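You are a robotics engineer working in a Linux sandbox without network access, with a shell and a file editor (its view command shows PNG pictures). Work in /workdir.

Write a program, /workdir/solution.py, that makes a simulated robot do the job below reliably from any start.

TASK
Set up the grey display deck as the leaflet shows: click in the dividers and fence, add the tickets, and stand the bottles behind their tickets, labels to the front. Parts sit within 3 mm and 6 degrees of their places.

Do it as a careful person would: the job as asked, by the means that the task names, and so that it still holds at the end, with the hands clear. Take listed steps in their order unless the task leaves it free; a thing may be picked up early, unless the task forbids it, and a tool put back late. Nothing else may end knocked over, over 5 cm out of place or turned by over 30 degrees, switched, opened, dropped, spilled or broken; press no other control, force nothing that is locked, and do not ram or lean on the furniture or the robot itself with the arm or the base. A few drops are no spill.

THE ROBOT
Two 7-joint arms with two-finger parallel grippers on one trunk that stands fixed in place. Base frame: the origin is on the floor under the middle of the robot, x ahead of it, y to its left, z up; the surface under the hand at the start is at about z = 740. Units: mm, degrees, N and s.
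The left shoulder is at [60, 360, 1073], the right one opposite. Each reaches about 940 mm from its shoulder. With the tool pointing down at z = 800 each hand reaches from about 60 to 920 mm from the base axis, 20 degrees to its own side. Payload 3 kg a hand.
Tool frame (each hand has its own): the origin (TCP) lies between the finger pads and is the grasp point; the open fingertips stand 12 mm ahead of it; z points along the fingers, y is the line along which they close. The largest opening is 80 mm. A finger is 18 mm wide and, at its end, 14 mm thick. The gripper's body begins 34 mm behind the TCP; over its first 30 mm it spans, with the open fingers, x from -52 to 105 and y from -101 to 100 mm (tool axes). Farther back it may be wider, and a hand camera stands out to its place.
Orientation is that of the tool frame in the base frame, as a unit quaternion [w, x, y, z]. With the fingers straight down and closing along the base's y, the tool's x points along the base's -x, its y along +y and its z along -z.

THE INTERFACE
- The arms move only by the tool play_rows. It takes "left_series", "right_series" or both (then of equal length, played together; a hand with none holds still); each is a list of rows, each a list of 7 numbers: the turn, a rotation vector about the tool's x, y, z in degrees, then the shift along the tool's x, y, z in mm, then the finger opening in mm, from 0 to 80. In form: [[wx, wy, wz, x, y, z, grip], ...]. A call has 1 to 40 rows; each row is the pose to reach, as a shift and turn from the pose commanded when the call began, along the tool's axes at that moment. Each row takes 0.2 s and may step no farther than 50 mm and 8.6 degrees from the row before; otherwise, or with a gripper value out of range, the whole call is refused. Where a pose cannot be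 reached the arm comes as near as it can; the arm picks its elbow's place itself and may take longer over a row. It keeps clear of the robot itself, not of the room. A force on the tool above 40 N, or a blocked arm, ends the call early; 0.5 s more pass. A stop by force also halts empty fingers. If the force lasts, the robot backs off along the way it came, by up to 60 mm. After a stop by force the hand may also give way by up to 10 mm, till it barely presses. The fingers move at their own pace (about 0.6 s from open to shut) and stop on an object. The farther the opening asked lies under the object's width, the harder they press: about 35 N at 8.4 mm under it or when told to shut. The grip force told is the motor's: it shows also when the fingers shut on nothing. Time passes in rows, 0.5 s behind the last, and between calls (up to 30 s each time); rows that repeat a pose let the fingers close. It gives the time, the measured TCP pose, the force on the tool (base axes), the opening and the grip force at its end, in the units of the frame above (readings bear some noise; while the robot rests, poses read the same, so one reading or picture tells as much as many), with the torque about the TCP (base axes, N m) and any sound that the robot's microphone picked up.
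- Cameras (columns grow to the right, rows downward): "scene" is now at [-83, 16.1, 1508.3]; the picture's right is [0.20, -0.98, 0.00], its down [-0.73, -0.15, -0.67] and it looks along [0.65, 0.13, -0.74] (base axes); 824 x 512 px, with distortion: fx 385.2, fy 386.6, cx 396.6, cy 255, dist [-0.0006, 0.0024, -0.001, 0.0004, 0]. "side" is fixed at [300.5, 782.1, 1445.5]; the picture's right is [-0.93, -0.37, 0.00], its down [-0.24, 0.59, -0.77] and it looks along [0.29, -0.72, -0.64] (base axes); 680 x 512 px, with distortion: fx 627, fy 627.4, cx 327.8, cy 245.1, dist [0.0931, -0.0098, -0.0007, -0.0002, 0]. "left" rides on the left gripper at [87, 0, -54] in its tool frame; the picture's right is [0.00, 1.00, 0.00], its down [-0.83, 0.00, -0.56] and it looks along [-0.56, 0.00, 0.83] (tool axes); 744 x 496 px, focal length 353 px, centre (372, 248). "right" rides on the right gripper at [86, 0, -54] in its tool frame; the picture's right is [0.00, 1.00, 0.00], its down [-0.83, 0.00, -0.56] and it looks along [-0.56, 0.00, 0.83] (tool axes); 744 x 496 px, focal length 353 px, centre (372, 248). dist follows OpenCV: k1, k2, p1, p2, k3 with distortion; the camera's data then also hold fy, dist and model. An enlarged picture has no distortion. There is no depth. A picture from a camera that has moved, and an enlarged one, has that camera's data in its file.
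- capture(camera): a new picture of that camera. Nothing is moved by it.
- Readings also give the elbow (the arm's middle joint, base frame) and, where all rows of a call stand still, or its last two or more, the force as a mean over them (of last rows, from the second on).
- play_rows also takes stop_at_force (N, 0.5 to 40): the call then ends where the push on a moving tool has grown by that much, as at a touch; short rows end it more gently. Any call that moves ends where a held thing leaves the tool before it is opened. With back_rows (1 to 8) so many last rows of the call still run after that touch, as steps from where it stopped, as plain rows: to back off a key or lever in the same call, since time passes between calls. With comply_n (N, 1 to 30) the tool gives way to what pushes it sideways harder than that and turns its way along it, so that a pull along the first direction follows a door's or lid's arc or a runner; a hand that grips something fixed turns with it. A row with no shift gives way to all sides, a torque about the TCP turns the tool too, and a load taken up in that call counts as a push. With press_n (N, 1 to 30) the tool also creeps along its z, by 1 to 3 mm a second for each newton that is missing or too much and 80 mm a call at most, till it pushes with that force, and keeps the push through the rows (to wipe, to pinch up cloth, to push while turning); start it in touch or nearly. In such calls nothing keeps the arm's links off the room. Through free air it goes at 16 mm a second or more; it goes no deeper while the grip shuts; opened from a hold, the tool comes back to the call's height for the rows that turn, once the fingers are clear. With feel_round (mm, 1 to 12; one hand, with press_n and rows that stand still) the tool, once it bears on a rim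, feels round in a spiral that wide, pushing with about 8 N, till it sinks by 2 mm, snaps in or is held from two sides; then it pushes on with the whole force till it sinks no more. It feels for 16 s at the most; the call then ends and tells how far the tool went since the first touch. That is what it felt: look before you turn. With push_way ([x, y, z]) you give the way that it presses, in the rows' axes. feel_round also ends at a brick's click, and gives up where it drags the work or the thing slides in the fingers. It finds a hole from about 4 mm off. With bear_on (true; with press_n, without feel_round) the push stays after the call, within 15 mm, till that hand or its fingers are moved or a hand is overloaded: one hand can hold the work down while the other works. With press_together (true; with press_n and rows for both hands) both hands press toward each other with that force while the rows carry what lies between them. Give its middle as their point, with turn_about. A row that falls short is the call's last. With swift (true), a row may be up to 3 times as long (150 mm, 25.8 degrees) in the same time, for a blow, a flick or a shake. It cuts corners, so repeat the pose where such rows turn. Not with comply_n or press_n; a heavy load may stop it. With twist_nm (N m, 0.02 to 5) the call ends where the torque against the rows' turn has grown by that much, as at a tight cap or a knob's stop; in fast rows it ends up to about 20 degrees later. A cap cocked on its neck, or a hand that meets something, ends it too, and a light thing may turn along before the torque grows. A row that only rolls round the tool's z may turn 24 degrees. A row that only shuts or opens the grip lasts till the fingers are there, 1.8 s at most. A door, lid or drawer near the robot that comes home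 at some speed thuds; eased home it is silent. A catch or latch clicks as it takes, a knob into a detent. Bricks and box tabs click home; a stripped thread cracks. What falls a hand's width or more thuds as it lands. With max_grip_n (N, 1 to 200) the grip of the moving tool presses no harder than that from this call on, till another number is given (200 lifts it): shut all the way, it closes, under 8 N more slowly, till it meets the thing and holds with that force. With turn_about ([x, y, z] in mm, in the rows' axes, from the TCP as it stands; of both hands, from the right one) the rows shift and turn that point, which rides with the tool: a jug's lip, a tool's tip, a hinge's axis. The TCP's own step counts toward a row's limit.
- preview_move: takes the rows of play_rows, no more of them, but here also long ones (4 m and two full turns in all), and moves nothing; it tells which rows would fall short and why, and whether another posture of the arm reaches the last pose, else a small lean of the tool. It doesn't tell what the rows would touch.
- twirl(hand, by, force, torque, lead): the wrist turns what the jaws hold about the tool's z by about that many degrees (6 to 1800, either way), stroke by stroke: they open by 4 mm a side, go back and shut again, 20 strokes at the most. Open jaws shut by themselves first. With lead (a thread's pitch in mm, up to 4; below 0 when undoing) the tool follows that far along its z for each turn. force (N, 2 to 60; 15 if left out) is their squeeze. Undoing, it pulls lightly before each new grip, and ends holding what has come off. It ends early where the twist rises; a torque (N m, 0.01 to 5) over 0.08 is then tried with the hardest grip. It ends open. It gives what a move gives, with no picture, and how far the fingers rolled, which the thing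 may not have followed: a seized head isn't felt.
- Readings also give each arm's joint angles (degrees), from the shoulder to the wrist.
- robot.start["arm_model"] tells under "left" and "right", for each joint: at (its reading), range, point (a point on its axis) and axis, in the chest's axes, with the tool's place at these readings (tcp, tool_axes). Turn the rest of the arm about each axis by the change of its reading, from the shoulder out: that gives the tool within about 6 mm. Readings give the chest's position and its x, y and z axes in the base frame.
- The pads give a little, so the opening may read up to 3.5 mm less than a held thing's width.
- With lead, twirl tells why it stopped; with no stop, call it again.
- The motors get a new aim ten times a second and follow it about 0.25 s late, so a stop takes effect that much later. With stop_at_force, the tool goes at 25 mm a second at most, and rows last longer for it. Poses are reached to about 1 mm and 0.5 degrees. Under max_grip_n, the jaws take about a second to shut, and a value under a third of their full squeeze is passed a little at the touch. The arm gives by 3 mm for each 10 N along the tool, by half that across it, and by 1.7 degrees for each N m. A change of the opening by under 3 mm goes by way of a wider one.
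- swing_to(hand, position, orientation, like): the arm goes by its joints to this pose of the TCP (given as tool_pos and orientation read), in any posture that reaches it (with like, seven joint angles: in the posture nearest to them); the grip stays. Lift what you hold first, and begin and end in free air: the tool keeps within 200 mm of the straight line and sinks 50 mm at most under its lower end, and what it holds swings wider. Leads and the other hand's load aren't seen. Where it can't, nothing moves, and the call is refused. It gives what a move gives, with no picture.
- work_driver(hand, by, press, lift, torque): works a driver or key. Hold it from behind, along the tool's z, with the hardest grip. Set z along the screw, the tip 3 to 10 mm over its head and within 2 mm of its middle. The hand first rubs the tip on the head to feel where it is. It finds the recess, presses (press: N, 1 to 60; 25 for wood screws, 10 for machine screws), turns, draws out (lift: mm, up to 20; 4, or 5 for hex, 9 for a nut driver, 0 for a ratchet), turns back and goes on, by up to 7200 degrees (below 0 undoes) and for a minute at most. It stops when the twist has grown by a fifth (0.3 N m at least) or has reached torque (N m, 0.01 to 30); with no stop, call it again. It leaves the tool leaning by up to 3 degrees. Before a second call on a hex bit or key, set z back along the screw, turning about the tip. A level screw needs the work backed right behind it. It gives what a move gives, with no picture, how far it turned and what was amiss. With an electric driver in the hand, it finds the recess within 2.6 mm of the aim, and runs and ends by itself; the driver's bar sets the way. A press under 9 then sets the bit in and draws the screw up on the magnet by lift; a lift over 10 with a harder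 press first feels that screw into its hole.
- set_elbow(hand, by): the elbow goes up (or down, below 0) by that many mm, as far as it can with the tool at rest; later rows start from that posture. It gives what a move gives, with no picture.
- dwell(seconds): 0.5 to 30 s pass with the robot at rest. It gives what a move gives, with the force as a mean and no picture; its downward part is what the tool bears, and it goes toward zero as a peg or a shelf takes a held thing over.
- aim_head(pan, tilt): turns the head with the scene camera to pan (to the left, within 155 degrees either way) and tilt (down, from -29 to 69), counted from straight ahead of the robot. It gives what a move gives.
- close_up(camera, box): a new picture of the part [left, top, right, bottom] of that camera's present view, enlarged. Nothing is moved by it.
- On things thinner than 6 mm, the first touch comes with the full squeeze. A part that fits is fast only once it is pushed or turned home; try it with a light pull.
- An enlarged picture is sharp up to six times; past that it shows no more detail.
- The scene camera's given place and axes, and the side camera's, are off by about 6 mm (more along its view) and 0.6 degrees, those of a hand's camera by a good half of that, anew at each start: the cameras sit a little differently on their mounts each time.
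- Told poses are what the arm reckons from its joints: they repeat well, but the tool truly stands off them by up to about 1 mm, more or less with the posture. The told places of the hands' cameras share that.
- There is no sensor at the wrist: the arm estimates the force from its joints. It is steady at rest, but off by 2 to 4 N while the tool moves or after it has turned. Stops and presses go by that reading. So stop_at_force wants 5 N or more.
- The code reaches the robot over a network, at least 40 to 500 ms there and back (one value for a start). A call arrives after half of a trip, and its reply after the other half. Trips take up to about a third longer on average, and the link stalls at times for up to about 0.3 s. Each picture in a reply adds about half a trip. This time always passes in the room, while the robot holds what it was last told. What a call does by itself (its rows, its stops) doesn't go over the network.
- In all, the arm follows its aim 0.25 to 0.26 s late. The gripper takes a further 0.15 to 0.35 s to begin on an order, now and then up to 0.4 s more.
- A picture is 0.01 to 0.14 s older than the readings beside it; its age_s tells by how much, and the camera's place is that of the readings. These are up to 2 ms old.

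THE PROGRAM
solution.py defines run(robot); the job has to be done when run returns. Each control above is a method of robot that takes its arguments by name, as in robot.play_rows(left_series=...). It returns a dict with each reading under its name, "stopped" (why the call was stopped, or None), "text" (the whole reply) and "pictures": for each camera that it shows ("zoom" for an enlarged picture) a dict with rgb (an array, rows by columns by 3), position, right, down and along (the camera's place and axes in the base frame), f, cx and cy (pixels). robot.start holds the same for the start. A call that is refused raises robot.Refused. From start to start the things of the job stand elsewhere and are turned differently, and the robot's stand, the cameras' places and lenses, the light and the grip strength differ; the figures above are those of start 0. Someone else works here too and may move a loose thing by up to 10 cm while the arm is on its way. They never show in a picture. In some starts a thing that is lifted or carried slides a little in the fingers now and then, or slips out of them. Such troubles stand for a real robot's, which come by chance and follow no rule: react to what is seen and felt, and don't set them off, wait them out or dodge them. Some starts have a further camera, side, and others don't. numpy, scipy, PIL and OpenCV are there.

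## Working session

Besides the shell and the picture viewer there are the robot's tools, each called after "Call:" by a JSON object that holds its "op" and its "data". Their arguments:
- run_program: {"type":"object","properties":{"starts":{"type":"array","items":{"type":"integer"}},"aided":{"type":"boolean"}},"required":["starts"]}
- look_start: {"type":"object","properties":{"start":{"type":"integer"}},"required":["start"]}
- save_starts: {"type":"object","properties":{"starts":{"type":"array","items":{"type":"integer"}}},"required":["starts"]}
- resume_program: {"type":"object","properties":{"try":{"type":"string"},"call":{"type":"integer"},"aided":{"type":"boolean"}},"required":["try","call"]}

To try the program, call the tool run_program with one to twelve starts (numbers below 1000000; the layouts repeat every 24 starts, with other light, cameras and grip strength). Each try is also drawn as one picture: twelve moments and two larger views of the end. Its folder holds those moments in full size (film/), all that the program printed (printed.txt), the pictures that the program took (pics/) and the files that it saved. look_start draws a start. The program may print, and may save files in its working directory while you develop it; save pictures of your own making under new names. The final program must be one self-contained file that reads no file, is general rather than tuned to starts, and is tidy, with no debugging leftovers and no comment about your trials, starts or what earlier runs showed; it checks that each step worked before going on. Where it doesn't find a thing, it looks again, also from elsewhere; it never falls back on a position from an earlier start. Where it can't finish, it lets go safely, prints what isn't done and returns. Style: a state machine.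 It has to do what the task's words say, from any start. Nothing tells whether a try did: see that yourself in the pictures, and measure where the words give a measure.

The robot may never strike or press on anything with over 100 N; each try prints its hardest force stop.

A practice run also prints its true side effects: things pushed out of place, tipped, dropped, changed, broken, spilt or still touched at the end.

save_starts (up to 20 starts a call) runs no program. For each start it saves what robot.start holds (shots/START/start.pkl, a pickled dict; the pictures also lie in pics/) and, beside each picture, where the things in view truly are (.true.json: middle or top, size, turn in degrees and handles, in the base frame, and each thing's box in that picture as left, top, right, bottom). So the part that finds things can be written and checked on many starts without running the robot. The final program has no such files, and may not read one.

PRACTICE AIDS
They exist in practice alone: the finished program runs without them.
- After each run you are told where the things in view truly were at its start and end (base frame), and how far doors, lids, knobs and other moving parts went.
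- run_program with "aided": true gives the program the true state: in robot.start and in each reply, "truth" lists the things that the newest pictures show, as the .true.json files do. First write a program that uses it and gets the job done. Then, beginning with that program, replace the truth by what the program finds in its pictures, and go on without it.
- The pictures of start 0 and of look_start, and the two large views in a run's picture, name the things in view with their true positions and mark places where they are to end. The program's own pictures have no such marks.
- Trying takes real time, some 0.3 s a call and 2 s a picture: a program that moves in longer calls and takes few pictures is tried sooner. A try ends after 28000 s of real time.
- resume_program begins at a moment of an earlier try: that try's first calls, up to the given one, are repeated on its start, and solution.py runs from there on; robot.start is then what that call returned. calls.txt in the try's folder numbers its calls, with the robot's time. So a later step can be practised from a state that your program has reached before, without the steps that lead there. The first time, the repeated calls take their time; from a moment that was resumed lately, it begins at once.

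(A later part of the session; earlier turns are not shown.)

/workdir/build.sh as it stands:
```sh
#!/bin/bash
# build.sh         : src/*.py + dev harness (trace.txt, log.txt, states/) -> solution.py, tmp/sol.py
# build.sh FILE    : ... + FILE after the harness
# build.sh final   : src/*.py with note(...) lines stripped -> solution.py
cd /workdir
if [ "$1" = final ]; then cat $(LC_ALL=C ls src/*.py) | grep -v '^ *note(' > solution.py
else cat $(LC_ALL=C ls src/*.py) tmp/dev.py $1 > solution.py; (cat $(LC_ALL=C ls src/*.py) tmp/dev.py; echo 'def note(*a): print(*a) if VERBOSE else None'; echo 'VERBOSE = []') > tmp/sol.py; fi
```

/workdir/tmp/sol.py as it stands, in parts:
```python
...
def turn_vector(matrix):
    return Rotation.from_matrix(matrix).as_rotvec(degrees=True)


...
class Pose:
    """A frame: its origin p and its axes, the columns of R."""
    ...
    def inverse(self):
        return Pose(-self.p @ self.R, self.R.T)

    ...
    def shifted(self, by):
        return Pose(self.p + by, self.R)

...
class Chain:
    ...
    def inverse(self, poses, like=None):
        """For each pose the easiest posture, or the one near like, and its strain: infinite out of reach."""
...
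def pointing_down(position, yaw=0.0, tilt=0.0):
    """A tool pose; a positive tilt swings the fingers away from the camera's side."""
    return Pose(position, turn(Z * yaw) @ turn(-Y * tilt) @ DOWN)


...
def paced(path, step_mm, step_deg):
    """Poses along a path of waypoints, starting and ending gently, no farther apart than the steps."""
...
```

```bash
cd /workdir && cat src/i_plan.py
```

```text
# ----------------------------------------------------------------------------
# Choosing hand, grasp and way
# ----------------------------------------------------------------------------

@dataclass(eq=False)
class Grasp:
    pose: Pose       # of the tool in the part's frame, once the pads have squared the part
    width: float     # of the part between the pads
    slack: float     # the fingers come and go this much wider
    cost: float
    onward: bool     # it can take a standing part into the deck, or stand a lying one up
    skew: float = 0.0        # the hand comes turned by this much about a plate's length
    by_touch: bool = False   # a fingertip has to rest on the part first

    @cached_property
    def entry(self):
        """The tool's pose as the fingers begin to close."""
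        tips = self.pose.place(Z * HandShape.TIP * self.by_touch)
        R = turn(X * self.skew) @ self.pose.R
        return Pose(tips - R[:, 2] * HandShape.TIP * self.by_touch, R)

    @property
    def opening(self):
        return self.width + self.slack


def spaced(shape, margin):
    """Places along a plate, from its middle to so near its ends."""
    end = shape.length / 2 - margin
    return [sign * x for x in [x for x in (0, 15, 30, 58) if x < end - 7] + [end] for sign in ((1, -1) if x else (1,))]


def face_grasps(shape):
    """A standing plate by its faces, at its top edge."""
    offsets = [x for x in spaced(shape, 0) if abs(x) < shape.length / 2 - 15]
    return [Grasp(pointing_down((x, 0, shape.height - depth), yaw, tilt), shape.THICKNESS, 14,
                  abs(x) / 20 + abs(tilt) / 12 + (8 - depth) / 8, True)
            for x, depth, yaw, tilt in itertools.product(offsets, (8, 3), (0, 180), (0, 10, -10, 20, -20))]


def wide_face_grasps(shape, tilts, skews):
    """The same with room for error, for a plate that leans or that the other hand holds."""
    return [Grasp(pointing_down((x, 0, shape.height - depth), yaw, tilt), shape.THICKNESS, 16 + abs(skew) / 3,
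                  abs(x) / 40 + abs(tilt) / 20 + abs(skew) / 15 + (7 - depth) / 8, True, skew)
            for x, depth, yaw, tilt, skew in itertools.product(spaced(shape, 8), (7, 1), (0, 180), tilts, skews)]


def tight_grasps(shape):
    """For a standing plate with little room round it: narrow or slanting on its faces."""
    return [Grasp(pointing_down((x, 0, shape.height - depth), yaw, tilt), shape.THICKNESS, 5 + abs(skew) / 3,
                  2 + abs(x) / 40 + abs(tilt) / 20 + abs(skew) / 10 + (6 - depth) / 6, True, skew)
            for x, depth, yaw, tilt, skew in
            itertools.product(spaced(shape, 2), (6, -2), (0, 180), (0, 20, -20), (0, 15, -15))]


def odd_grasps(shape, pose):
    """A plate in any pose, from above: across its faces, its foot, its height or, if it is short, its ends."""
    up, top, grasps = pose.R[2], shape.height, []
    pinches = [(Y, width, (x, 0, z)) for x in spaced(shape, 4)
               for width, z in ((shape.THICKNESS, top - 2), (shape.FOOT_WIDTH, 2))]
    pinches += [(Z, top, (x, 0, top / 2)) for x in spaced(shape, 9 + shape.length / 9)]
    pinches += [(X, shape.length, (0, 0, z)) for z in (4, top / 2, top - 6) if shape.length < 60]
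    for (axis, width, place), end, tilt, (depth, slack) in itertools.product(
            pinches, (1, -1), (0, 18, -18, 36, -36), ((10, 12), (3, 12), (3, 6))):
        if abs(axis @ up) < 0.72:
            ahead = turn(axis * tilt) @ unit(axis * (axis @ up) - up)
            axes = np.column_stack([end * np.cross(axis, ahead), end * axis, ahead])
            tool = Pose(place - ahead * (HandShape.TIP - depth), axes)
            if hand(width + 1).distance(tool.local(shape.skin)).min() > 0:
                cost = 1 + abs(place[0]) / 60 + abs(tilt) / 25 + 3 / depth + 8 / slack
                grasps.append(Grasp(tool, width, slack, cost, ahead[2] < -0.8))
    return grasps


def ridge_grasps(shape, pose):
    """A lying plate by the ridge that its foot makes."""
    side, grasps = np.sign(pose.R[2, 1]), []
    for x, end, skew, slack in itertools.product(spaced(shape, 4), (1, -1), (0, 4, 8), (12, 6, 2)):
        place = (x, side * (shape.THICKNESS / 2 + HandShape.TIP), shape.FOOT_HEIGHT / 2)
        axes = np.column_stack([end * X, side * end * Z, -side * Y])
        grasps.append(Grasp(Pose(place, axes), shape.FOOT_HEIGHT, slack, abs(x) / 80 + abs(skew - 4) / 16 + 6 / slack,
                            False, -side * skew, True))
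    return grasps


def cap_grasps():
    """From above; for the deck, the camera must be on the label's side."""
    return [Grasp(pointing_down((0, 0, 137), 180 + yaw, tilt), 2 * BOTTLE.CAP_RADIUS, 14,
                  min(abs(yaw), 60) / 30 + abs(tilt) / 10, abs(yaw) <= 40 and tilt >= 0)
            for yaw in range(-180, 180, 20) for tilt in (0, 8, 16, 24, -12, -24)]


def side_grasps(pose, places=((68, 10, 0),), pitches=(5, 12, 20)):
    """Across a lying bottle, at places (height, slack, cost); to stand it up, the camera must be on the cap's side."""
    up, rolls, grasps = heading(pose.R[2]), (0, 8, -8, 15, -15, 22, -22), []
    for (height, slack, cost), roll, pitch, end in itertools.product(places, rolls, pitches, (1, -1)):
        out = turn(Z * (up + roll)) @ turn(-Y * pitch)
        tool = Pose(Z * height + (3 + abs(roll) / 5) * out[:, 0], out @ np.column_stack([end * Z, end * Y, -X]))
        cost += abs(roll) / 8 + abs(pitch - 13) / 20
        stands_it_up = end > 0 and pitch > 0 and 50 < height < 90
        grasps.append(Grasp(tool, 2 * float(BOTTLE.radius(height)), slack, cost, stands_it_up))
    return grasps


def odd_bottle_grasps(pose):
    """A fallen bottle wherever there is room: round its body or its cap, with more or less slack."""
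    places = [(height, slack, abs(height - 65) / 25 + 10 / slack)
              for height in (15, 40, 65, 85, 135) for slack in (10, 4)]
    lean = pose.lean
    return side_grasps(pose, places, [pitch for pitch in range(-40, 91, 15) if abs(90 - lean - pitch) < 36])


def standing_grasps(shape):
    return cap_grasps() if shape is BOTTLE else face_grasps(shape)


def lying_grasps(shape, pose):
    return side_grasps(pose) if shape is BOTTLE else ridge_grasps(shape, pose)


def lying(shape, up):
    """The way for a shape to lie on a level so that this direction in it points most nearly up."""
    if shape is BOTTLE:
        return shape.rests[1] @ Pose(R=turn(-Z * heading(up)))
    return shape.rests[1 if up[1] > 0 else 2]


def hands_apart(first, second):
    """How far two hands stay from each other in these grasps of one part."""
    between_tools = first.pose.inverse() @ second.pose
    return hand(first.opening).distance(between_tools.place(hand(second.opening).skin)).min()


@dataclass(eq=False)
class Move:
    """One hand takes a thing and brings it to the target, where it sets it down or the relay's hand takes over."""
    cost: float
    thing: Thing
    arm: Arm
    grasp: Grasp
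    target: Pose = None
    relay: "Move" = None
    nudges: int = 0
    failures: int = 0
    retreat: bool = False    # it only puts aside what could not be brought home


def cheapest(moves):
    return min((move for move in moves if move), key=lambda move: move.cost, default=None)


def onward(moves):
    return [move for move in moves if move.grasp.onward]


class Planner:
    """Finds the next move that brings one thing nearer to its goal."""
    DETOUR = 4.0     # the cost of setting a thing down on the way

    def __init__(self, world, arms, thing, goal, shunned=None):
        self.world, self.arms, self.thing, self.goal = world, arms, thing, goal
        self.shunned = shunned     # a point near which the thing is not to be set down
        self.obstacles = world.obstacles(without=thing)
        grasps = [grasp for grasp in standing_grasps(thing.shape) if grasp.onward]
        self.lasts = self.holds(goal, grasps)
        self.blocked = not self.lasts or self.obstacles_at_goal()
        self.lasts = self.lasts or [Move(0, thing, arm, grasps[0]) for arm in arms]

    def obstacles_at_goal(self):
        others = [(thing.shape, thing.pose) for thing in self.world.loose if thing is not self.thing]
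        return any(overlap(self.thing.shape, self.goal.shifted(Z * rise), others) for rise in (0, 10, 30))

    def tightness(self, arm, grasp, tool, posture):
        """The cost of how near the hand comes to other things at a grasp and on its way in."""
        shape = hand(grasp.opening)
        room = min(self.obstacles.room(shape, tool @ Pose(-Z * back)) for back in (0, 12, 30))
        room = min(room, self.obstacles.room(hand(grasp.width, body=False), tool))
        least = 1.0 if grasp.by_touch else min(grasp.slack / 4, 2.5)
        if room < least or self.obstacles.room_for_arm(arm.chain, posture) < 8:
            return np.inf
        body = tool.place(shape.skin[shape.skin[:, 2] < -34 + 1e-6])
        unknown = (body[:, 2] < self.world.table + 45) & (self.world.map.bare_around(body) == 0)
        return 4 * np.exp(-room / 4) + 1.5 * unknown.any()

    def holds(self, pose, grasps):
        """The moves that can take the thing at this pose, cheapest first."""
        moves = []
        for arm in self.arms if grasps else ():
            tools = [pose @ grasp.entry for grasp in grasps]
            postures, strains = arm.chain.inverse(tools)
            strains = (strains + arm.chain.inverse([tool.shifted(Z * 70) for tool in tools], postures)[1]) / 2
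            moves += [Move(grasp.cost + strain + self.tightness(arm, grasp, tool, posture), self.thing, arm, grasp)
                      for grasp, tool, posture, strain in zip(grasps, tools, postures, strains) if strain < np.inf]
        return sorted((move for move in moves if move.cost < np.inf), key=lambda move: move.cost)

    def takes(self, grasps):
        """The moves that can take the thing where it is, but for those like one that has failed there.
        For a fallen thing, two failures rule out all grasps of that width."""
        pose, strikes = self.thing.pose, np.zeros(len(grasps))
        for centre, tool, width in self.world.failed_grasps:
            if np.linalg.norm(middle(self.thing.shape, pose) - centre) < 12:
                alike = np.array([steps_between(pose @ grasp.pose, tool, 25, 25) < 1 for grasp in grasps])
                strikes += np.equal([grasp.width for grasp in grasps], width) * (2 * alike + (pose.lean > 1))
        return self.holds(pose, [grasp for grasp, count in zip(grasps, strikes) if count < 2])

    def best_few(self, moves, count):
        return [move for arm in self.arms for move in [m for m in moves if m.arm is arm][:count]]

    @cached_property
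    def spots(self):
        """A few free places on the table, each with its cost."""
        shape = self.thing.shape
        reach = np.ptp(shape.bounds, axis=0)[:2].max() / 2
        reach = 50 if shape is BOTTLE and self.thing.pose.lean > 45 else min(reach, 60)
        grid = self.world.deck.place(lattice(np.arange(-260, 200, 15), np.arange(-400, 400, 15), [-DECK.HEIGHT]))
        bare = self.world.map.bare_around(grid)
        free = cKDTree(self.obstacles.points[:, :2]).query(grid[:, :2])[0]
        way = sum(np.linalg.norm(grid - end.p, axis=1) for end in (self.thing.pose, self.goal))
        costs = way / 400 + 2 * np.exp((reach - np.minimum(bare, free)) / 50)
        costs[(bare < reach + 20) | (free < reach + 25) | (DECK.distance(self.world.deck.local(grid)) < 20)] = np.inf
        if self.shunned is not None:
            costs[np.linalg.norm(grid - self.shunned, axis=1) < 170] = np.inf
        spots = []
        while len(spots) < 5 and costs.min() < np.inf:
            spots.append((costs.min(), grid[costs.argmin()]))
            costs[np.linalg.norm(grid - spots[-1][1], axis=1) < 70] = np.inf
        return spots

    def via(self, firsts, seconds=None, rest=Pose()):
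        """The best of the first moves, to a spot on the table from which a second one can go on."""
        shape = self.thing.shape
        if not firsts:
            return None
        stages = [(cost, Pose.level(*spot, yaw) @ rest) for cost, spot in self.spots for yaw in range(0, 360, 24)]
        stages = [(cost, stage) for cost, stage in stages if self.obstacles.distance(shape, stage) > 15
                  and self.world.map.bare_around(stage.place(shape.skin)).min() > 10]
        firsts, seconds = self.best_few(firsts, 3), self.best_few(seconds or self.lasts, 3)
        if not stages:
            return None
        reach = {move: move.arm.chain.inverse([stage @ move.grasp.pose for _, stage in stages])
                 for move in firsts + seconds}

        @cache
        def tightness(move, i):
            return self.tightness(move.arm, move.grasp, stages[i][1] @ move.grasp.pose, reach[move][0][i])
        options = [(cost + a.cost + b.cost + reach[a][1][i] + reach[b][1][i] + (a.arm is not b.arm), a, b, i)
                   for a in firsts for b in seconds for i, (cost, _) in enumerate(stages)]
        best = Move(np.inf, self.thing, None, None)
        for cost, a, b, i in sorted(options, key=lambda option: option[0]):
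            if cost >= best.cost:
                break
            cost += tightness(a, i) + tightness(b, i)
            if cost < best.cost:
                best = Move(cost, self.thing, a.arm, a.grasp, stages[i][1])
        return best if best.arm else None

    def via_lying(self, firsts):
        """Lay the thing down where it is easy to take; if the hand may not lean so far, it keels over the rest."""
        shape, options = self.thing.shape, []
        for first in self.best_few(firsts, 2):
            tool = first.grasp.pose
            flat = lying(shape, -tool.R[:, 2])
            ahead = flat.R @ tool.R[:, 2]
            rest = Pose(R=turn(unit(np.cross(ahead, -Z)) * max(angle_between(ahead, -Z) - 28, 0)) @ flat.R)
            rest = rest.shifted(-middle(shape, rest))
            fingers = (rest @ tool).place(hand(first.grasp.opening).skin) - 3 * Z * (not first.grasp.by_touch)
            rest = rest.shifted(-Z * np.vstack([rest.place(shape.skin), fingers])[:, 2].min())
            easiest = min((grasp for grasp in lying_grasps(shape, flat) if grasp.onward or shape is not BOTTLE),
                          key=lambda grasp: grasp.cost)
            flat = flat.shifted(-middle(shape, flat) * (1, 1, 0))
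            again = replace(easiest, pose=rest.inverse() @ flat @ easiest.entry, skew=0)
            options.append(self.via([first], [Move(self.DETOUR, self.thing, arm, again) for arm in self.arms], rest))
        return cheapest(options)

    def meeting(self, first, second):
        """Where in the air one hand can best pass the plate to the other: the cost and the plate's pose."""
        shape, side = self.thing.shape, -np.sign(first.grasp.pose.R[1, 2])
        turns = [turn(Z * yaw) @ turn(X * side * roll) for yaw in range(0, 360, 30) for roll in (35, 50)]
        turns = [R for R in turns if R[1] @ (side * Y - Z) * first.arm.sign > 0.5]
        poses = [Pose((x, y, self.world.table + height) - middle(shape, Pose(R=R)), R) for R in turns
                 for x, y, height in lattice((440, 540), (-90, 0, 90), (140, 190))]
        tools = [[pose @ move.grasp.pose for pose in poses] for move in (first, second)]
        reach = [move.arm.chain.inverse(these) for move, these in zip((first, second), tools)]
        costs = reach[0][1] + reach[1][1] + [(pose.p[2] - self.world.table) / 60 for pose in poses]
        for i in np.argsort(costs)[:np.isfinite(costs).sum()]:
            arms = [move.arm.chain.balls(postures[i]) for move, (postures, _) in zip((first, second), reach)]
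            rooms = [min(self.obstacles.room(hand(move.grasp.opening), these[i]),
                         self.obstacles.room_for_arm(move.arm.chain, postures[i]))
                     for move, these, (postures, _) in zip((first, second), tools, reach)]
            if min(rooms) > 24 and np.linalg.norm(arms[0][:, None] - arms[1], axis=2).min() > 190:
                return costs[i], poses[i]
        return np.inf, None

    def by_relay(self, firsts):
        """The hand that lifts a lying plate cannot stand it up: the other one takes it over and does."""
        takes, pairs = wide_face_grasps(self.thing.shape, (0, -18, -35, 30), (0,)), []
        for first in self.best_few(firsts, 24):
            for take in takes:
                apart = hands_apart(first.grasp, take) if take.pose.p[2] < self.thing.shape.height - 4 else 0
                if apart > 8:
                    pairs.append((first.cost + take.cost + 4 * np.exp(-apart / 10), first, take))
        options, kinds = [], set()
        for cost, first, take in sorted(pairs, key=lambda pair: pair[0]):
            kind = (first.arm, first.grasp.pose.R[0, 0] > 0, take.pose.R[0, 0] > 0)
            if kind not in kinds and len(options) < 3:
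                kinds.add(kind)
                second = Move(0, self.thing, first.arm.other, take)
                extra, pose = self.meeting(first, second)
                second = pose and self.via([second])
                if second:
                    options.append(Move(cost + extra + second.cost, self.thing, first.arm, first.grasp, pose, second))
        return cheapest(options)

    def freedom(self, pose, rise=3.0):
        """How far the thing, a little raised, stays from the other bodies."""
        points = pose.place(self.thing.shape.skin) + Z * rise
        return min(shape.distance(at.local(points)).min() for shape, at in self.world.bodies(without=self.thing))

    def shifts(self):
        """Free level shifts of the thing, best first: short ones to where it rests with room for the fingers."""
        shape, pose = self.thing.shape, self.thing.pose
        if pose.lean < 5:
            rested, grasps = pose, standing_grasps(shape)
        else:
            long, rest = 2 if shape is BOTTLE else 0, lying(shape, pose.R[2])
            rested = Pose.level(0, 0, 0, heading(pose.R[:, long]) - heading(rest.R[:, long])) @ rest
            level = max(pose.place(shape.skin)[:, 2].min(), self.world.table)
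            rested = rested.shifted([*(pose.p - rested.p)[:2], level])
            grasps = lying_grasps(shape, rested)
        grasps = [grasp for grasp in grasps if grasp.cost < 1.3][::3]
        inside, options = self.world.deck.place((150, 0, 0)), []
        for angle in self.world.deck.yaw + np.arange(0, 360, 30):
            for shift in np.outer(np.arange(8, 81, 8), turn(Z * angle) @ X):
                if self.freedom(pose.shifted(shift)) < min(self.freedom(pose), 2) - 1.2:
                    break
                there = rested.shifted(shift)
                room = max(self.obstacles.room(hand(grasp.opening), there @ grasp.entry) for grasp in grasps)
                outward = np.linalg.norm(there.p - inside) - np.linalg.norm(rested.p - inside)
                gain = 6 + 1.5 * min(room, 6) if room > 1.5 and self.freedom(there) > 1 else outward / 8
                options.append((np.linalg.norm(shift) / 15 - gain - min(self.freedom(there), 20) / 8, shift))
        return sorted(options, key=lambda option: option[0])

    def shove(self):
        """For a thing that cannot be grasped: drag it under the shut fingertips."""
        shape, pose = self.thing.shape, self.thing.pose
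        if shape is BOTTLE:
            spots = [z * Z + BOTTLE.RADIUS * unit(pose.R[2] * (1, 1, 0)) for z in (25, 55, 85)]
        else:
            spots = [(x, np.sign(pose.R[2, 1]) * shape.THICKNESS / 2, 24) for x in spaced(shape, 12)]
        spots, skin = pose.place(spots), pose.place(shape.skin)
        for spot in spots:
            spot[2] = skin[np.linalg.norm((skin - spot)[:, :2], axis=1) < 12, 2].max(initial=spot[2])
        grasps = [Grasp(pose.inverse() @ pointing_down(spot + Z * (HandShape.TIP + 3), yaw), 0, 0,
                        np.linalg.norm((spot - middle(shape, pose))[:2]) / 30, False, by_touch=True)
                  for spot in spots for yaw in self.world.deck.yaw + np.arange(0, 360, 45)]
        moves, best = self.takes(grasps)[:24], None
        for (cost, shift), move in itertools.product(self.shifts()[:30], moves):
            if best is None or cost + move.cost < best.cost:
                tools = [(pose @ move.grasp.pose).shifted(share * shift) for share in (0.25, 0.5, 0.75, 1)]
                if min(self.obstacles.room(hand(0), tool) for tool in tools) > 2:
                    best = Move(cost + move.cost, self.thing, move.arm, move.grasp, pose.shifted(shift))
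        return best

    def for_fallen_bottle(self):
        pose = self.thing.pose
        firsts = self.takes(side_grasps(pose))
        move = self.via(onward(firsts)) or self.via_lying(firsts)
        if move:
            return move
        firsts = self.takes(odd_bottle_grasps(pose))
        upright = [move for move in firsts if move.grasp.onward or move.grasp.pose.lean > 135]
        return self.via(upright) or self.via_lying(firsts)

    def for_fallen_plate(self):
        shape, pose = self.thing.shape, self.thing.pose
        skews = [-np.sign(pose.R[2, 1]) * skew for skew in (0, 14, 28, 42) if skew < pose.lean + 7 < 82]
        odd = self.takes(odd_grasps(shape, pose))
        move = self.via(self.takes(wide_face_grasps(shape, (0, 15, -15), skews))) or self.via(onward(odd))
        if move:
            return move
        flat = self.takes(ridge_grasps(shape, pose)) if abs(pose.R[2, 1]) > 0.86 else []
        flat = sorted(flat + [move for move in odd if abs(move.grasp.pose.R[1, 2]) > 0.93], key=lambda move: move.cost)
        return self.by_relay(flat) or self.via_lying(flat) or self.via_lying(odd)

    def for_standing(self, straight):
        shape, pose = self.thing.shape, self.thing.pose
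        lasts = self.lasts if straight and not self.blocked else []
        ends = {(move.arm, move.grasp): move.cost - move.grasp.cost for move in lasts}
        firsts = self.takes(list(dict.fromkeys(move.grasp for move in lasts)))
        direct = cheapest(replace(move, cost=move.cost + ends[move.arm, move.grasp], target=self.goal)
                          for move in firsts if (move.arm, move.grasp) in ends)
        if direct and direct.cost < self.DETOUR + 3:
            return direct
        staged = self.via(self.takes(standing_grasps(shape)))
        if not (direct or staged):
            grasps = odd_bottle_grasps(pose) if shape is BOTTLE else tight_grasps(shape) + odd_grasps(shape, pose)
            return self.via([move for move in self.takes(grasps) if move.grasp.pose.lean > 135])
        return direct if direct and (not staged or direct.cost < staged.cost + self.DETOUR - 2) else staged

    def next_move(self, straight=True):
        """The move to make now, straight to the goal only if that is allowed; None if there is no way."""
        shape, pose = self.thing.shape, self.thing.pose
        if shape is BOTTLE and pose.lean > 45:
            return self.for_fallen_bottle()
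        if shape is not BOTTLE and pose.lean > 1:
            return self.for_fallen_plate()
        return self.for_standing(straight)
```

```bash
cd /workdir && cat src/dd_world.py; sed -n 1,135p src/b_shapes.py; grep -n "def pointing_down" -A12 src/e_arm.py
```

```text
# ----------------------------------------------------------------------------
# The parts, and what is known about the table
# ----------------------------------------------------------------------------

class Trouble(Exception):
    """A step did not work out."""


@dataclass(eq=False)
class Kind:
    name: str
    shape: object
    paints: list     # pairs of a material and points inside the shape that it covers


def plate_kind(name, shape, material):
    a = shape.length / 2 - 6
    return Kind(name, shape, [(material, lattice(np.linspace(-a, a, 9), [0], (4, shape.height - 2)))])


def bottle_kind(name, body, label, cap):
    def rings(radius, *heights):
        return np.array([radius * way + Z * z for z in heights for way in (X, Y, -X, -Y)])
    return Kind(name, BOTTLE, [(body, rings(18, 10, 96)), (label, rings(12, 50)), (cap, rings(8, 135))])


DIVIDER_KIND = plate_kind("divider", DIVIDER, "white")
FENCE_KIND = plate_kind("fence", FENCE, "blue")
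TICKET_KINDS = {product: plate_kind(f"{product} ticket", TICKET, material) for product, material in
                (("pine", "khaki"), ("whitener", "green"), ("rose", "pink"))}
BOTTLE_KINDS = {"pine": bottle_kind("pine bottle", "brown", "cream", "white"),
                "whitener": bottle_kind("whitener bottle", "white", "green", "yellow"),
                "rose": bottle_kind("rose bottle", "red", "white", "black")}


@dataclass(eq=False)
class Thing:
    kind: Kind
    pose: Pose

    @property
    def shape(self):
        return self.kind.shape


class World:
    def __init__(self, table):
        self.table, self.deck, self.leaflet, self.map = table, None, None, None
        self.loose, self.placed = [], []
        self.failed_grasps = []     # each as the part's middle, the tool's pose and the width between the pads

    def bodies(self, without=None):
        """Each known obstacle as (shape, pose)."""
        fixed = [(shape, pose) for shape, pose in ((DECK, self.deck), (LEAFLET, self.leaflet)) if pose]
        return fixed + [(t.shape, t.pose) for t in self.loose + self.placed if t is not without]

    def on_deck(self, pose):
        return DECK.distance(self.deck.local(pose.p)) < 1

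    def off_deck(self, thing):
        """How far a thing is from the deck, as seen from above."""
        return DECK.distance(self.deck.local(thing.pose.place(thing.shape.skin)) * (1, 1, 0)).min()

    def astray(self, thing):
        """Whether a loose thing has come down on or against the deck."""
        return self.off_deck(thing) < 4 and (thing.pose.lean > 1 or thing.pose.p[2] > self.table + 5)

    def obstacles(self, without=None, more=()):
        return Obstacles(self.table, self.deck, [*self.bodies(without), *more])

    def at_rest(self, shape, pose):
        """The pose made exact if the shape nearly stands or lies on the table, the deck's floor or in a slot."""
        centre = middle(shape, pose)
        if shape is BOTTLE and pose.lean > 45:
            pose = pose @ Pose(R=turn(Z * heading(pose.R[2])))
        for rest, level in itertools.product(shape.rests, self.deck.p[2] - (DECK.HEIGHT, 0, PlateShape.FOOT_HEIGHT)):
            up, height = pose.R @ rest.R[2], level + middle(shape, rest)[2]
            if angle_between(up, Z) < 6 and abs(height - centre[2]) < 3.5:
                R = turn(unit(np.cross(up, Z)) * angle_between(up, Z)) @ pose.R
                return Pose((*centre[:2], height) - middle(shape, Pose(R=R)), R)
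        return pose


class Obstacles:
    def __init__(self, table, deck, bodies):
        self.table, self.deck = table, deck
        self.points = np.vstack([np.zeros((0, 3))] + [pose.place(shape.skin) for shape, pose in bodies])

    def distance(self, shape, pose):
        """From a shape to the nearest obstacle, up to 40 mm."""
        low, high = shape.bounds
        local = pose.local(self.points)
        return shape.distance(local[((local > low - 40) & (local < high + 40)).all(1)]).min(initial=40.0)

    def height(self, shape, pose):
        """Of a shape over the table or the deck."""
        points = pose.place(shape.skin)
        heights = points[:, 2] - self.table
        low = points[heights < DECK.HEIGHT + 40]
        return DECK.distance(self.deck.local(low)).min(initial=heights.min()) if self.deck else heights.min()

    def room(self, shape, pose):
        return min(self.distance(shape, pose), self.height(shape, pose))

    def room_for_arm(self, chain, q):
        balls = chain.balls(q)
        nearest = np.linalg.norm(self.points[:, None] - balls, axis=2).min(initial=500)
        return min(nearest, balls[:, 2].min() - self.table) - 68


# ----------------------------------------------------------------------------
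# Shapes of the kit
# ----------------------------------------------------------------------------

def box_distance(points, boxes):
    """Signed distance to a union of boxes, each given as (low corner, high corner)."""
    best = np.inf
    for low, high in boxes:
        d = np.maximum(np.subtract(low, points), np.subtract(points, high))
        best = np.minimum(best, np.linalg.norm(np.maximum(d, 0), axis=-1) + np.minimum(d.max(-1), 0))
    return best


def trace(corners, spacing, closed=False):
    """Points along a polyline, each followed by its direction."""
    corners = np.array(corners, float)
    ends = np.roll(corners, -1, 0) if closed else corners[1:]
    rows = []
    for a, b in zip(corners, ends):
        n = max(1, round(np.linalg.norm(b - a) / spacing))
        rows += [np.r_[a + (b - a) * (i + 0.5) / n, unit(b - a)] for i in range(n)]
    return np.array(rows)


def rectangle(x0, x1, y0, y1, z, spacing):
    return trace([(x0, y0, z), (x1, y0, z), (x1, y1, z), (x0, y1, z)], spacing, closed=True)


class BoxShape:
    """A body made of boxes, with sample points on its sharp edges."""
    boxes, lines = [], None

    def distance(self, points):
        return box_distance(points, self.boxes)

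    def edges(self, eye):
        return self.lines[:, :3], self.lines[:, 3:]

    @cached_property
    def skin(self):
        """Points on its surface, for keeping clear of it."""
        return self.lines[:, :3]

    @cached_property
    def hulls(self):
        """The corners of convex pieces that make it up."""
        return [lattice(*zip(*box)) for box in self.boxes]

    @cached_property
    def bounds(self):
        corners = np.array(self.boxes, float)
        return corners[:, 0].min(0), corners[:, 1].max(0)


def lattice(*axes):
    return np.array(list(itertools.product(*axes)), float)


class DeckShape(BoxShape):
    """Origin: middle of the front edge of the floor; x runs to the back, y to the left."""
    HEIGHT, HALF_WIDTH, DEPTH, WALL = 18.0, 112.0, 187.0, 5.6
    SIDE_START, SIDE_HEIGHT, BACK_HEIGHT = 50.4, 32.0, 52.0
    TICKET_X, FENCE_X, DIVIDER_X, LANE, PLAY = 13.0, 42.0, 116.5, 70.75, 0.5
    FRONT_ROW_X, BACK_ROW_X = 84.8, 141.8

    def __init__(self):
        w, back, wall = self.HALF_WIDTH, self.DEPTH - self.WALL, self.WALL
        self.boxes = [((0, -w, -self.HEIGHT), (self.DEPTH, w, 0)),
                      ((back, -w, 0), (self.DEPTH, w, self.BACK_HEIGHT)),
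                      ((self.SIDE_START, -w, 0), (back, wall - w, self.SIDE_HEIGHT)),
                      ((self.SIDE_START, w - wall, 0), (back, w, self.SIDE_HEIGHT))]
        slots = [(self.TICKET_X, k * self.LANE, 6, 25) for k in (-1, 0, 1)]
        slots += [(self.FENCE_X, 0, 6, 100)] + [(self.DIVIDER_X, k * self.LANE / 2, 60, 6) for k in (-1, 1)]
        lines = [rectangle(x - a - self.PLAY, x + a + self.PLAY, y - b - self.PLAY, y + b + self.PLAY, 0, 5)
                 for x, y, a, b in slots]
        lines.append(trace([(self.SIDE_START, -w, 0), (0, -w, 0), (0, w, 0), (self.SIDE_START, w, 0)], 5))
        lines += [rectangle(low[0], high[0], low[1], high[1], high[2], 8) for low, high in self.boxes[1:]]
        self.lines = np.vstack(lines)


class LeafletShape(BoxShape):
    """Origin under the middle of its lower edge; the sheet leans back, toward x."""
    WIDTH, HEIGHT, SHEET = 420.0, 299.0, Pose((0, 0, 4.5), turn(Y * 29.7))

    def __init__(self):
        w, h = self.WIDTH / 2, self.HEIGHT
        self.lines = trace(self.SHEET.place([(0, -w, 0), (0, w, 0), (0, w, h), (0, -w, h)]), 10, closed=True)
        self.boxes = [((0, -w, 0), (h * 0.6, w, h * 0.88))]
        self.hulls = [np.vstack([self.lines[:, :3], lattice([0, 170], (-w, w), [0])])]

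    def distance(self, points):
        w = self.WIDTH / 2
        return box_distance(self.SHEET.local(points), [((0, -w, 0), (3, w, self.HEIGHT))])

    @cached_property
    def skin(self):
        w = self.WIDTH / 2
        stand = lattice(np.arange(60, 181, 20), (-w, w), np.arange(0, 81, 20))
        return np.vstack([self.SHEET.place(lattice([0], np.linspace(-w, w, 22), np.linspace(0, self.HEIGHT, 16))),
                          stand])


class PlateShape(BoxShape):
    """A thin plate on a wider foot. Origin under its middle; x runs along it, z up."""
    FOOT_WIDTH, FOOT_HEIGHT, THICKNESS = 12.0, 8.0, 4.0

    def __init__(self, length, height, back_radius, front_radius, panel=None):
        self.length, self.height = length, height
        a, b, t, foot = length / 2, self.FOOT_WIDTH / 2, self.THICKNESS / 2, self.FOOT_HEIGHT
        self.boxes = [((-a, -b, 0), (a, b, foot)),
                      ((-a, -t, 0), (a - front_radius, t, height)),
                      ((-a, -t, 0), (a - 0.3 * front_radius, t, height - 0.3 * front_radius)),
                      ((-a, -t, 0), (a, t, height - front_radius))]
        arc = np.radians(np.linspace(0, 90, 6))
        outline = [(-a, foot)]
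        outline += [(-a + back_radius * (1 - np.cos(s)), height - back_radius * (1 - np.sin(s))) for s in arc]
        outline += [(a - front_radius * (1 - np.sin(s)), height - front_radius * (1 - np.cos(s))) for s in arc]
        outline += [(a, foot)]
        spacing = 2 + length / 80
        lines = [trace([(x, y, z) for x, z in outline], spacing) for y in (-t, t)]
        lines += [trace([(-a, y, z), (a, y, z)], spacing) for y in (-b, b) for z in (0, foot)]
        lines += [trace([(x, -b, z), (x, b, z)], 1.5) for x in (-a, a) for z in (0, foot)]
        lines += [trace([(x, y, 1), (x, y, foot)], spacing) for x in (-a, a) for y in (-b, b)]
        if panel:      # the border of its print
            x, low, high = panel
            lines.append(trace([(-x, -t, low), (x, -t, low), (x, -t, high), (-x, -t, high)], spacing, closed=True))
        self.lines, self.corners = np.vstack(lines), np.array(outline[1:-1]).reshape(2, -1, 2)
        along = np.linspace(2 - a, a - 2, 16)
        self.ridges = np.vstack([lattice(along, (-t, t), [height]), lattice(along, (-b, b), [4])])
        slope = np.degrees(np.arctan2(b - t, height - foot))
        self.rests = [Pose()]     # standing, and lying on either face
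        for side in (1, -1):
            R = turn(X * side * (90 + slope))
            self.rests.append(Pose(-R @ (0, -side * b, foot), R))

8:def pointing_down(position, yaw=0.0, tilt=0.0):
9-    """A tool pose; a positive tilt swings the fingers away from the camera's side."""
10-    return Pose(position, turn(Z * yaw) @ turn(-Y * tilt) @ DOWN)
11-
12-
13-def between(a, b, share):
14-    return Pose(a.p + share * (b.p - a.p), a.R @ turn(share * turn_vector(a.R.T @ b.R)))
15-
16-
17-def steps_between(a, b, step_mm, step_deg):
18-    return max(np.linalg.norm(b.p - a.p) / step_mm, np.linalg.norm(turn_vector(a.R.T @ b.R)) / step_deg, 1e-6)
19-
20-
```

```bash
cd /workdir && cat > tmp/exp_probe3.py <<'EOF'


def run(robot):
    np.set_printoptions(suppress=True, precision=1, linewidth=150)
    state = dict(robot.start)
    grip = [0.0]
    def truth():
        r = robot.capture(camera="left")
        ts = r["truth"]
        return [(t["name"].split()[1], t["centre"], t["tilt"], t["foot_top_z"]) for t in ts if "fence" in t["name"] or "divider" in t["name"] and t["centre"][1] > 50]
    def pose():
        w, *xyz = state["left_orientation"]
        return Pose(np.array(state["left_tool_pos"], float), Rotation.from_quat([*xyz, w]).as_matrix())
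    def play(steps, **o):
        r = robot.play_rows(left_series=[[*map(float, turn_vector(s.R)), *map(float, s.p), grip[0]] for s in steps], **o)
        state.update(r)
        extra = [l for l in r["text"].split("\n") if l.startswith(("heard", "stopped"))]
        if extra: print("      ", extra)
        return r
    def move(goal):
        a = pose()
        play([a.inverse() @ p for p in paced([a, goal], 30, 6)])
    def push(way, force):
        play([Pose()] * 9, press_n=force, push_way=(way @ pose().R).tolist())
    # sideways on the fence
    spot = pointing_down((616, 125, 782 + 12 - 6), 0)
    move(spot.shifted(Z * 120)); move(spot.shifted(Z * 20)); move(spot)
    for force in (5, 10, 15, 20, 30):
        push(X, force)
        p, f = pose().p, state["left_force"]
        move(spot)
        print("fence side", force, p, f, truth())
    top = pointing_down((630, 125, 782 + 12 + 6), 0)
    move(spot.shifted(Z * 20)); move(top); push(-Z, 15); move(top.shifted(Z * 50))
    print("pressed", truth())
    # sideways on the divider
    spot = pointing_down((700, 86 + 19, 808 + 12 - 6), 0)
    move(spot.shifted(Z * 30)); move(spot)
    for force in (5, 10, 15, 20, 30):
        push(-Y, force)
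        p, f = pose().p, state["left_force"]
        move(spot)
        print("divider side", force, p, f, truth())
    top = pointing_down((700, 86, 808 + 12 + 6), 0)
    move(spot.shifted(Z * 20)); move(top); push(-Z, 15); move(top.shifted(Z * 30))
    print("pressed", truth())
    # pull the divider
    grip[0] = 20.0
    spot = pointing_down((704, 86, 808 - 6), 0)
    move(spot.shifted(Z * 30)); move(spot)
    grip[0] = 0.0
    play([Pose()])
    for rise in (1, 2, 3, 4, 5, 6):
        move(spot.shifted(Z * rise))
        print("pull", rise, pose().p, state["left_force"], truth())
    grip[0] = 20.0
    play([Pose()])
    move(spot.shifted(Z * 40))
    print("let go", truth())
EOF
./build.sh tmp/exp_probe3.py
```

```text
(no output)
```

Call:
{"op": "resume_program", "data": {"try": "039_start306", "call": 217, "aided": true}}

```text
start 306: the program ran to its end; ended at 470 s after 63 calls; force stops 0; side effects: none; picture: runs/043_start306/film.png
truly, at the start (base frame, mm): pine price ticket middle [560.0, 28.0, 759.0], turned -175.0 degrees; small pine disinfectant bottle middle [620.0, 231.0, 762.0], turned -90.0 degrees; small pine disinfectant bottle middle [646.0, 422.0, 763.0], turned -82.0 degrees; whitener price ticket middle [490.0, 29.0, 759.0], turned -83.0 degrees; small fabric whitener bottle middle [617.0, 319.0, 762.0], turned -88.0 degrees; small fabric whitener bottle middle [537.0, -202.0, 762.0], turned 154.0 degrees; rose price ticket middle [518.0, 141.0, 759.0], turned -106.0 degrees; small rose floor cleaner bottle middle [820.0, 366.0, 763.0], turned -172.0 degrees; small rose floor cleaner bottle middle [755.0, 235.0, 811.0], turned 40.0 degrees; lane divider middle [691.0, -137.0, 769.0], turned -91.0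 degrees; lane divider middle [675.0, -196.0, 769.0], turned -85.0 degrees; front fence middle [770.0, -244.0, 756.0], turned 5.0 degrees; thumb nut middle [680.0, 493.0, 747.0], turned 90.0 degrees; offer peg middle [560.0, 558.0, 752.0], turned 90.0 degrees; offer peg middle [620.0, 558.0, 752.0], turned 90.0 degrees
truly, at the end (base frame, mm): pine price ticket middle [601.0, 121.0, 769.0], turned -90.0 degrees; small pine disinfectant bottle middle [620.0, 231.0, 762.0], turned -90.0 degrees; small pine disinfectant bottle middle [646.0, 422.0, 763.0], turned -82.0 degrees; whitener price ticket middle [614.0, 49.0, 765.0], turned -92.0 degrees; small fabric whitener bottle middle [617.0, 319.0, 762.0], turned -88.0 degrees; small fabric whitener bottle middle [537.0, -202.0, 762.0], turned 154.0 degrees; rose price ticket middle [601.0, -20.0, 769.0], turned -90.0 degrees; small rose floor cleaner bottle middle [820.0, 366.0, 763.0], turned -172.0 degrees; small rose floor cleaner bottle middle [755.0, 235.0, 811.0], turned 40.0 degrees; lane divider middle [705.0, 62.0, 760.0], turned -90.0 degrees; lane divider middle [705.0, 15.0, 780.0], turned -90.0 degrees; front fence middle [635.0, 51.0, 767.0], turned 90.0 degrees; shelf display leaflet middle [921.0, 26.0, 873.0], turned -93.0 degrees; thumb nut middle [680.0, 493.0, 747.0], turned 90.0 degrees
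.0, 86.0, 780.0], 0, [751.0, 809.0]), ('fence', [635.0, 50.0, 769.0], 28, [752.0, 786.0])]
fence side 20 [628.6 125.4 787.8] [-19.8, 2.3, 4.9] [('divider', [705.0, 85.0, 780.0], 1, [751.0, 810.0]), ('fence', [636.0, 50.0, 769.0], 29, [752.0, 786.0])]
fence side 30 [629.5 124.2 788.6] [-31.9, 4.3, 13.4] [('divider', [705.0, 86.0, 780.0], 1, [750.0, 810.0]), ('fence', [636.0, 50.0, 769.0], 29, [752.0, 786.0])]
pressed [('divider', [705.0, 85.0, 780.0], 1, [750.0, 811.0]), ('fence', [636.0, 50.0, 767.0], 30, [749.0, 785.0])]
divider side 5 [700.4  87.7 813.5] [-0.1, 1.3, -1.7] [('divider', [705.0, 80.0, 780.0], 13, [750.0, 809.0]), ('fence', [635.0, 50.0, 767.0], 29, [750.0, 785.0])]
divider side 10 [700.   67.9 814.7] [-1.0, -0.4, -1.8] [('divider', [705.0, 63.0, 760.0], 90, [754.0, 766.0]), ('fence', [635.0, 51.0, 767.0], 29, [750.0, 784.0])]
divider side 15 [699.7  50.5 813.8] [-1.0, 0.2, -0.2] [('divider', [705.0, 63.0, 760.0], 90, [754.0, 766.0]), ('fence', [635.0, 51.0, 767.0], 29, [750.0, 784.0])]
divider side 20 [700.1  53.1 814.1] [-1.1, -0.6, 0.0] [('divider', [705.0, 63.0, 760.0], 90, [754.0, 766.0]), ('fence', [635.0, 51.0, 767.0], 29, [750.0, 784.0])]
divider side 30 [699.7  50.8 813.1] [0.0, -1.4, -0.9] [('divider', [705.0, 63.0, 760.0], 90, [754.0, 766.0]), ('fence', [635.0, 51.0, 767.0], 29, [750.0, 784.0])]
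pressed [('divider', [705.0, 62.0, 760.0], 90, [754.0, 766.0]), ('fence', [635.0, 51.0, 767.0], 29, [750.0, 784.0])]
pull 1 [703.3  86.4 803.2] [0.8, -1.3, -0.9] [('divider', [705.0, 62.0, 760.0], 90, [754.0, 766.0]), ('fence', [635.0, 51.0, 767.0], 29, [750.0, 784.0])]
pull 2 [704.7  85.5 804.3] [1.1, -1.5, -0.9] [('divider', [705.0, 62.0, 760.0], 90, [754.0, 766.0]), ('fence', [635.0, 51.0, 767.0], 29, [750.0, 784.0])]
pull 3 [703.5  86.2 804.8] [0.7, -2.0, -0.9] [('divider', [705.0, 62.0, 760.0], 90, [754.0, 766.0]), ('fence', [635.0, 51.0, 767.0], 29, [750.0, 784.0])]
pull 4 [704.2  86.8 805.7] [0.4, -1.5, -0.2] [('divider', [705.0, 62.0, 760.0], 90, [754.0, 766.0]), ('fence', [635.0, 51.0, 767.0], 29, [750.0, 784.0])]
pull 5 [704.3  85.  807.1] [0.2, -1.8, -1.6] [('divider', [705.0, 62.0, 760.0], 90, [754.0, 766.0]), ('fence', [635.0, 51.0, 767.0], 29, [750.0, 784.0])]
pull 6 [703.2  86.2 808.2] [0.3, -1.5, -1.0] [('divider', [705.0, 62.0, 760.0], 90, [754.0, 766.0]), ('fence', [635.0, 51.0, 767.0], 29, [750.0, 784.0])]
let go [('divider', [705.0, 62.0, 760.0], 90, [754.0, 766.0]), ('fence', [635.0, 51.0, 767.0], 29, [750.0, 784.0])]
```

```bash
cd /workdir && head -c 1500 runs/043_start306/printed.txt; grep -l "astray\|ROOM\|dragged" runs/0[23]*/log.txt | wc -l; grep -h "heard" runs/0[23]*/trace.txt | sed 's/.*heard/heard/' | cut -c1-40 | sort | uniq -c | sort -rn | head
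```

```text
fence side 5 [619.4 124.6 787.8] [-4.3, -1.8, -0.7] [('divider', [704.0, 86.0, 779.0], 0, [750.0, 808.0]), ('fence', [630.0, 50.0, 766.0], 0, [750.0, 782.0])]
       ['heard: pop']
fence side 10 [624.  124.9 788.2] [-6.0, -1.4, -0.8] [('divider', [704.0, 86.0, 779.0], 0, [750.0, 808.0]), ('fence', [630.0, 50.0, 767.0], 0, [751.0, 783.0])]
       ['heard: pop, pop']
fence side 15 [628.8 124.9 788.1] [-13.1, 1.2, 3.7] [('divider', [705.0, 86.0, 780.0], 0, [751.0, 809.0]), ('fence', [635.0, 50.0, 769.0], 28, [752.0, 786.0])]
fence side 20 [628.6 125.4 787.8] [-19.8, 2.3, 4.9] [('divider', [705.0, 85.0, 780.0], 1, [751.0, 810.0]), ('fence', [636.0, 50.0, 769.0], 29, [752.0, 786.0])]
fence side 30 [629.5 124.2 788.6] [-31.9, 4.3, 13.4] [('divider', [705.0, 86.0, 780.0], 1, [750.0, 810.0]), ('fence', [636.0, 50.0, 769.0], 29, [752.0, 786.0])]
pressed [('divider', [705.0, 85.0, 780.0], 1, [750.0, 811.0]), ('fence', [636.0, 50.0, 767.0], 30, [749.0, 785.0])]
divider side 5 [700.4  87.7 813.5] [-0.1, 1.3, -1.7] [('divider', [705.0, 80.0, 780.0], 13, [750.0, 809.0]), ('fence', [635.0, 50.0, 767.0], 29, [750.0, 785.0])]
divider side 10 [700.   67.9 814.7] [-1.0, -0.4, -1.8] [('divider', [705.0, 63.0, 760.0], 90, [754.0, 766.0]), ('fence', [635.0, 51.0, 767.0], 29, [750.0, 784.0])]
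divider side 15 [699.7  50.5 813.8] [-1.0, 0.2, -0.2] [('divider', [705.0, 63.0, 760.0], 90, [754.0, 766.0]), ('fence', [635.0, 51.0, 767.0], 29, [750.0, 784.0])]
divider side 20 [700.1  53.1 814.1] [-1.1, -0.5
    122 heard: snap
     20 heard: snap stopped in row 5 (right hand
     17 heard: thud
     12 heard: snap stopped in row 4 (right hand
     10 heard: snap stopped in row 4 (left hand)
      8 heard: snap stopped in row 5 (left hand)
      1 heard: thud stopped in row 14 (right han
      1 heard: snap stops so far: 1, the hardest
      1 heard: pop stopped in row 18 (left hand)
```

```bash
cd /workdir; sed -n 30,52p src/e_arm.py; grep -n "clicked" src/*.py; grep -n "DIVIDER *=\|FENCE *=\|DIVIDER,.*=\|TICKET *=" src/*.py; sed -n '/^class HandShape/,/^def hand/p' src/b_shapes.py; ls tmp/exp*; cat tmp/exp_flip.py; cat tmp/sum.sh
```

```text
        i = min(np.searchsorted(marks, s), len(path) - 1)
        poses.append(between(path[i - 1], path[i], (s - marks[i - 1]) / (marks[i] - marks[i - 1])))
    return poses


class Link:
    """The robot, with its newest readings."""

    def __init__(self, robot):
        self.robot, self.readings, self.clicked = robot, dict(robot.start), False

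    def __call__(self, control, **arguments):
        reply = getattr(self.robot, control)(**arguments)
        self.readings.update(reply)
        self.clicked |= any(line.startswith("heard") and ("snap" in line or "click" in line)
                            for line in reply["text"].splitlines())
        return reply


class Camera:
    def __init__(self, link, name, picture):
        self.link, self.name, self.mount = link, name, Mount()
        self.lens = View(picture, self.mount)
src/e_arm.py:39:        self.robot, self.readings, self.clicked = robot, dict(robot.start), False
src/e_arm.py:44:        self.clicked |= any(line.startswith("heard") and ("snap" in line or "click" in line)
src/j_job.py:508:        arm, self.link.clicked = self.move.arm, False
src/j_job.py:510:        note("  lowered", bool(self.link.readings["stopped"]), "%.1f" % self.height_left(), arm.reading("force"), self.link.clicked)
src/j_job.py:511:        if self.height_left() > 5.5 and not self.link.clicked:
src/j_job.py:515:        note("  pressed", "%.1f" % self.height_left(), arm.reading("force"), self.link.clicked)
src/j_job.py:516:        if self.height_left() > 5.5 and not self.link.clicked:
src/j_job.py:542:        return self.inspect_plate if self.link.clicked else self.push_home
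src/j_job.py:554:            note("  pushed", "%.1f" % proud, arm.reading("force"), self.link.clicked)
src/j_job.py:555:            if proud < 0.8 and (self.link.clicked or shape is TICKET):
src/b_shapes.py:223:DIVIDER, FENCE = PlateShape(120, 58, 4, 14), PlateShape(200, 32, 5, 5)
src/b_shapes.py:224:TICKET = PlateShape(50, 38, 1, 1, panel=(22.2, 10.7, 33.4))
class HandShape(BoxShape):
    """The fingers, and unless left out the gripper's body, camera and wrist, in the tool frame."""
    TIP = 12.0
    BODY = [((-23, -101, -170), (23, 101, -34)), ((-52, -20, -84), (-23, 20, -41)),
            ((68, -20, -80), (105, 20, -41)), ((23, -12, -100), (68, 12, -56)), ((-46, -46, -250), (46, 46, -100))]

    def __init__(self, opening, body=True):
        self.boxes = list(self.BODY) if body else []
        for x, thickness, z0, z1 in ((9, 14, -6, self.TIP), (10, 20, -17, -6), (11, 26, -34, -17)):
            inner, outer = opening / 2, opening / 2 + thickness
            self.boxes += [((-x, inner, z0), (x, outer, z1)), ((-x, -outer, z0), (x, -inner, z1))]

    @cached_property
    def skin(self):
        rings = [rectangle(low[0], high[0], low[1], high[1], z, 12)[:, :3]
                 for low, high in self.boxes for z in (low[2], high[2])]
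        return np.vstack(self.hulls + rings)


def hand(opening, body=True):
tmp/exp1.py
tmp/exp2.py
tmp/exp3.py
tmp/exp_drop.py
tmp/exp_flip.py
tmp/exp_lib.py
tmp/exp_probe.py
tmp/exp_probe2.py
tmp/exp_probe3.py
tmp/exp_skip.py
tmp/exp_state.py
tmp/exp_survey.py
tmp/exp_swing.py


SWEEP = open("/workdir/tmp/sweep.txt").read()
plain_read = Job.read_leaflet


def read_and_flip(self):
    state = plain_read(self)
    for thing in self.world.loose:
        if thing.kind.name == "rose bottle" and thing.pose.lean < 5:
            thing.pose = thing.pose @ Pose(R=turn(Z * 150))
            note("DROP label belief turned")
    return state


Job.read_leaflet = read_and_flip
#!/bin/bash
# sum.sh RUNPREFIX : troubles per run
for r in $(ls -d /workdir/runs/$1_* | sort -V); do echo "=== $(basename $r): moves $(grep -c '==' $r/log.txt) $(tail -1 $r/log.txt | cut -d' ' -f2-)"; awk '/==/{last=$0; sub(/ cost.*/,"",last); sub(/.*== /,"",last)} /DROP/{print "   " $0; drop=1} /dragged/{print "   " $0} /^[0-9]+ [0-9]+s [a-z_]+: /{if(!(drop&&/left the tool/))print "   " substr($0,1,130) "  <" last ">"; drop=0}' $r/log.txt; grep -h "leant\|Traceback" $r/trace.txt $r/printed.txt | cut -c1-200; done
```

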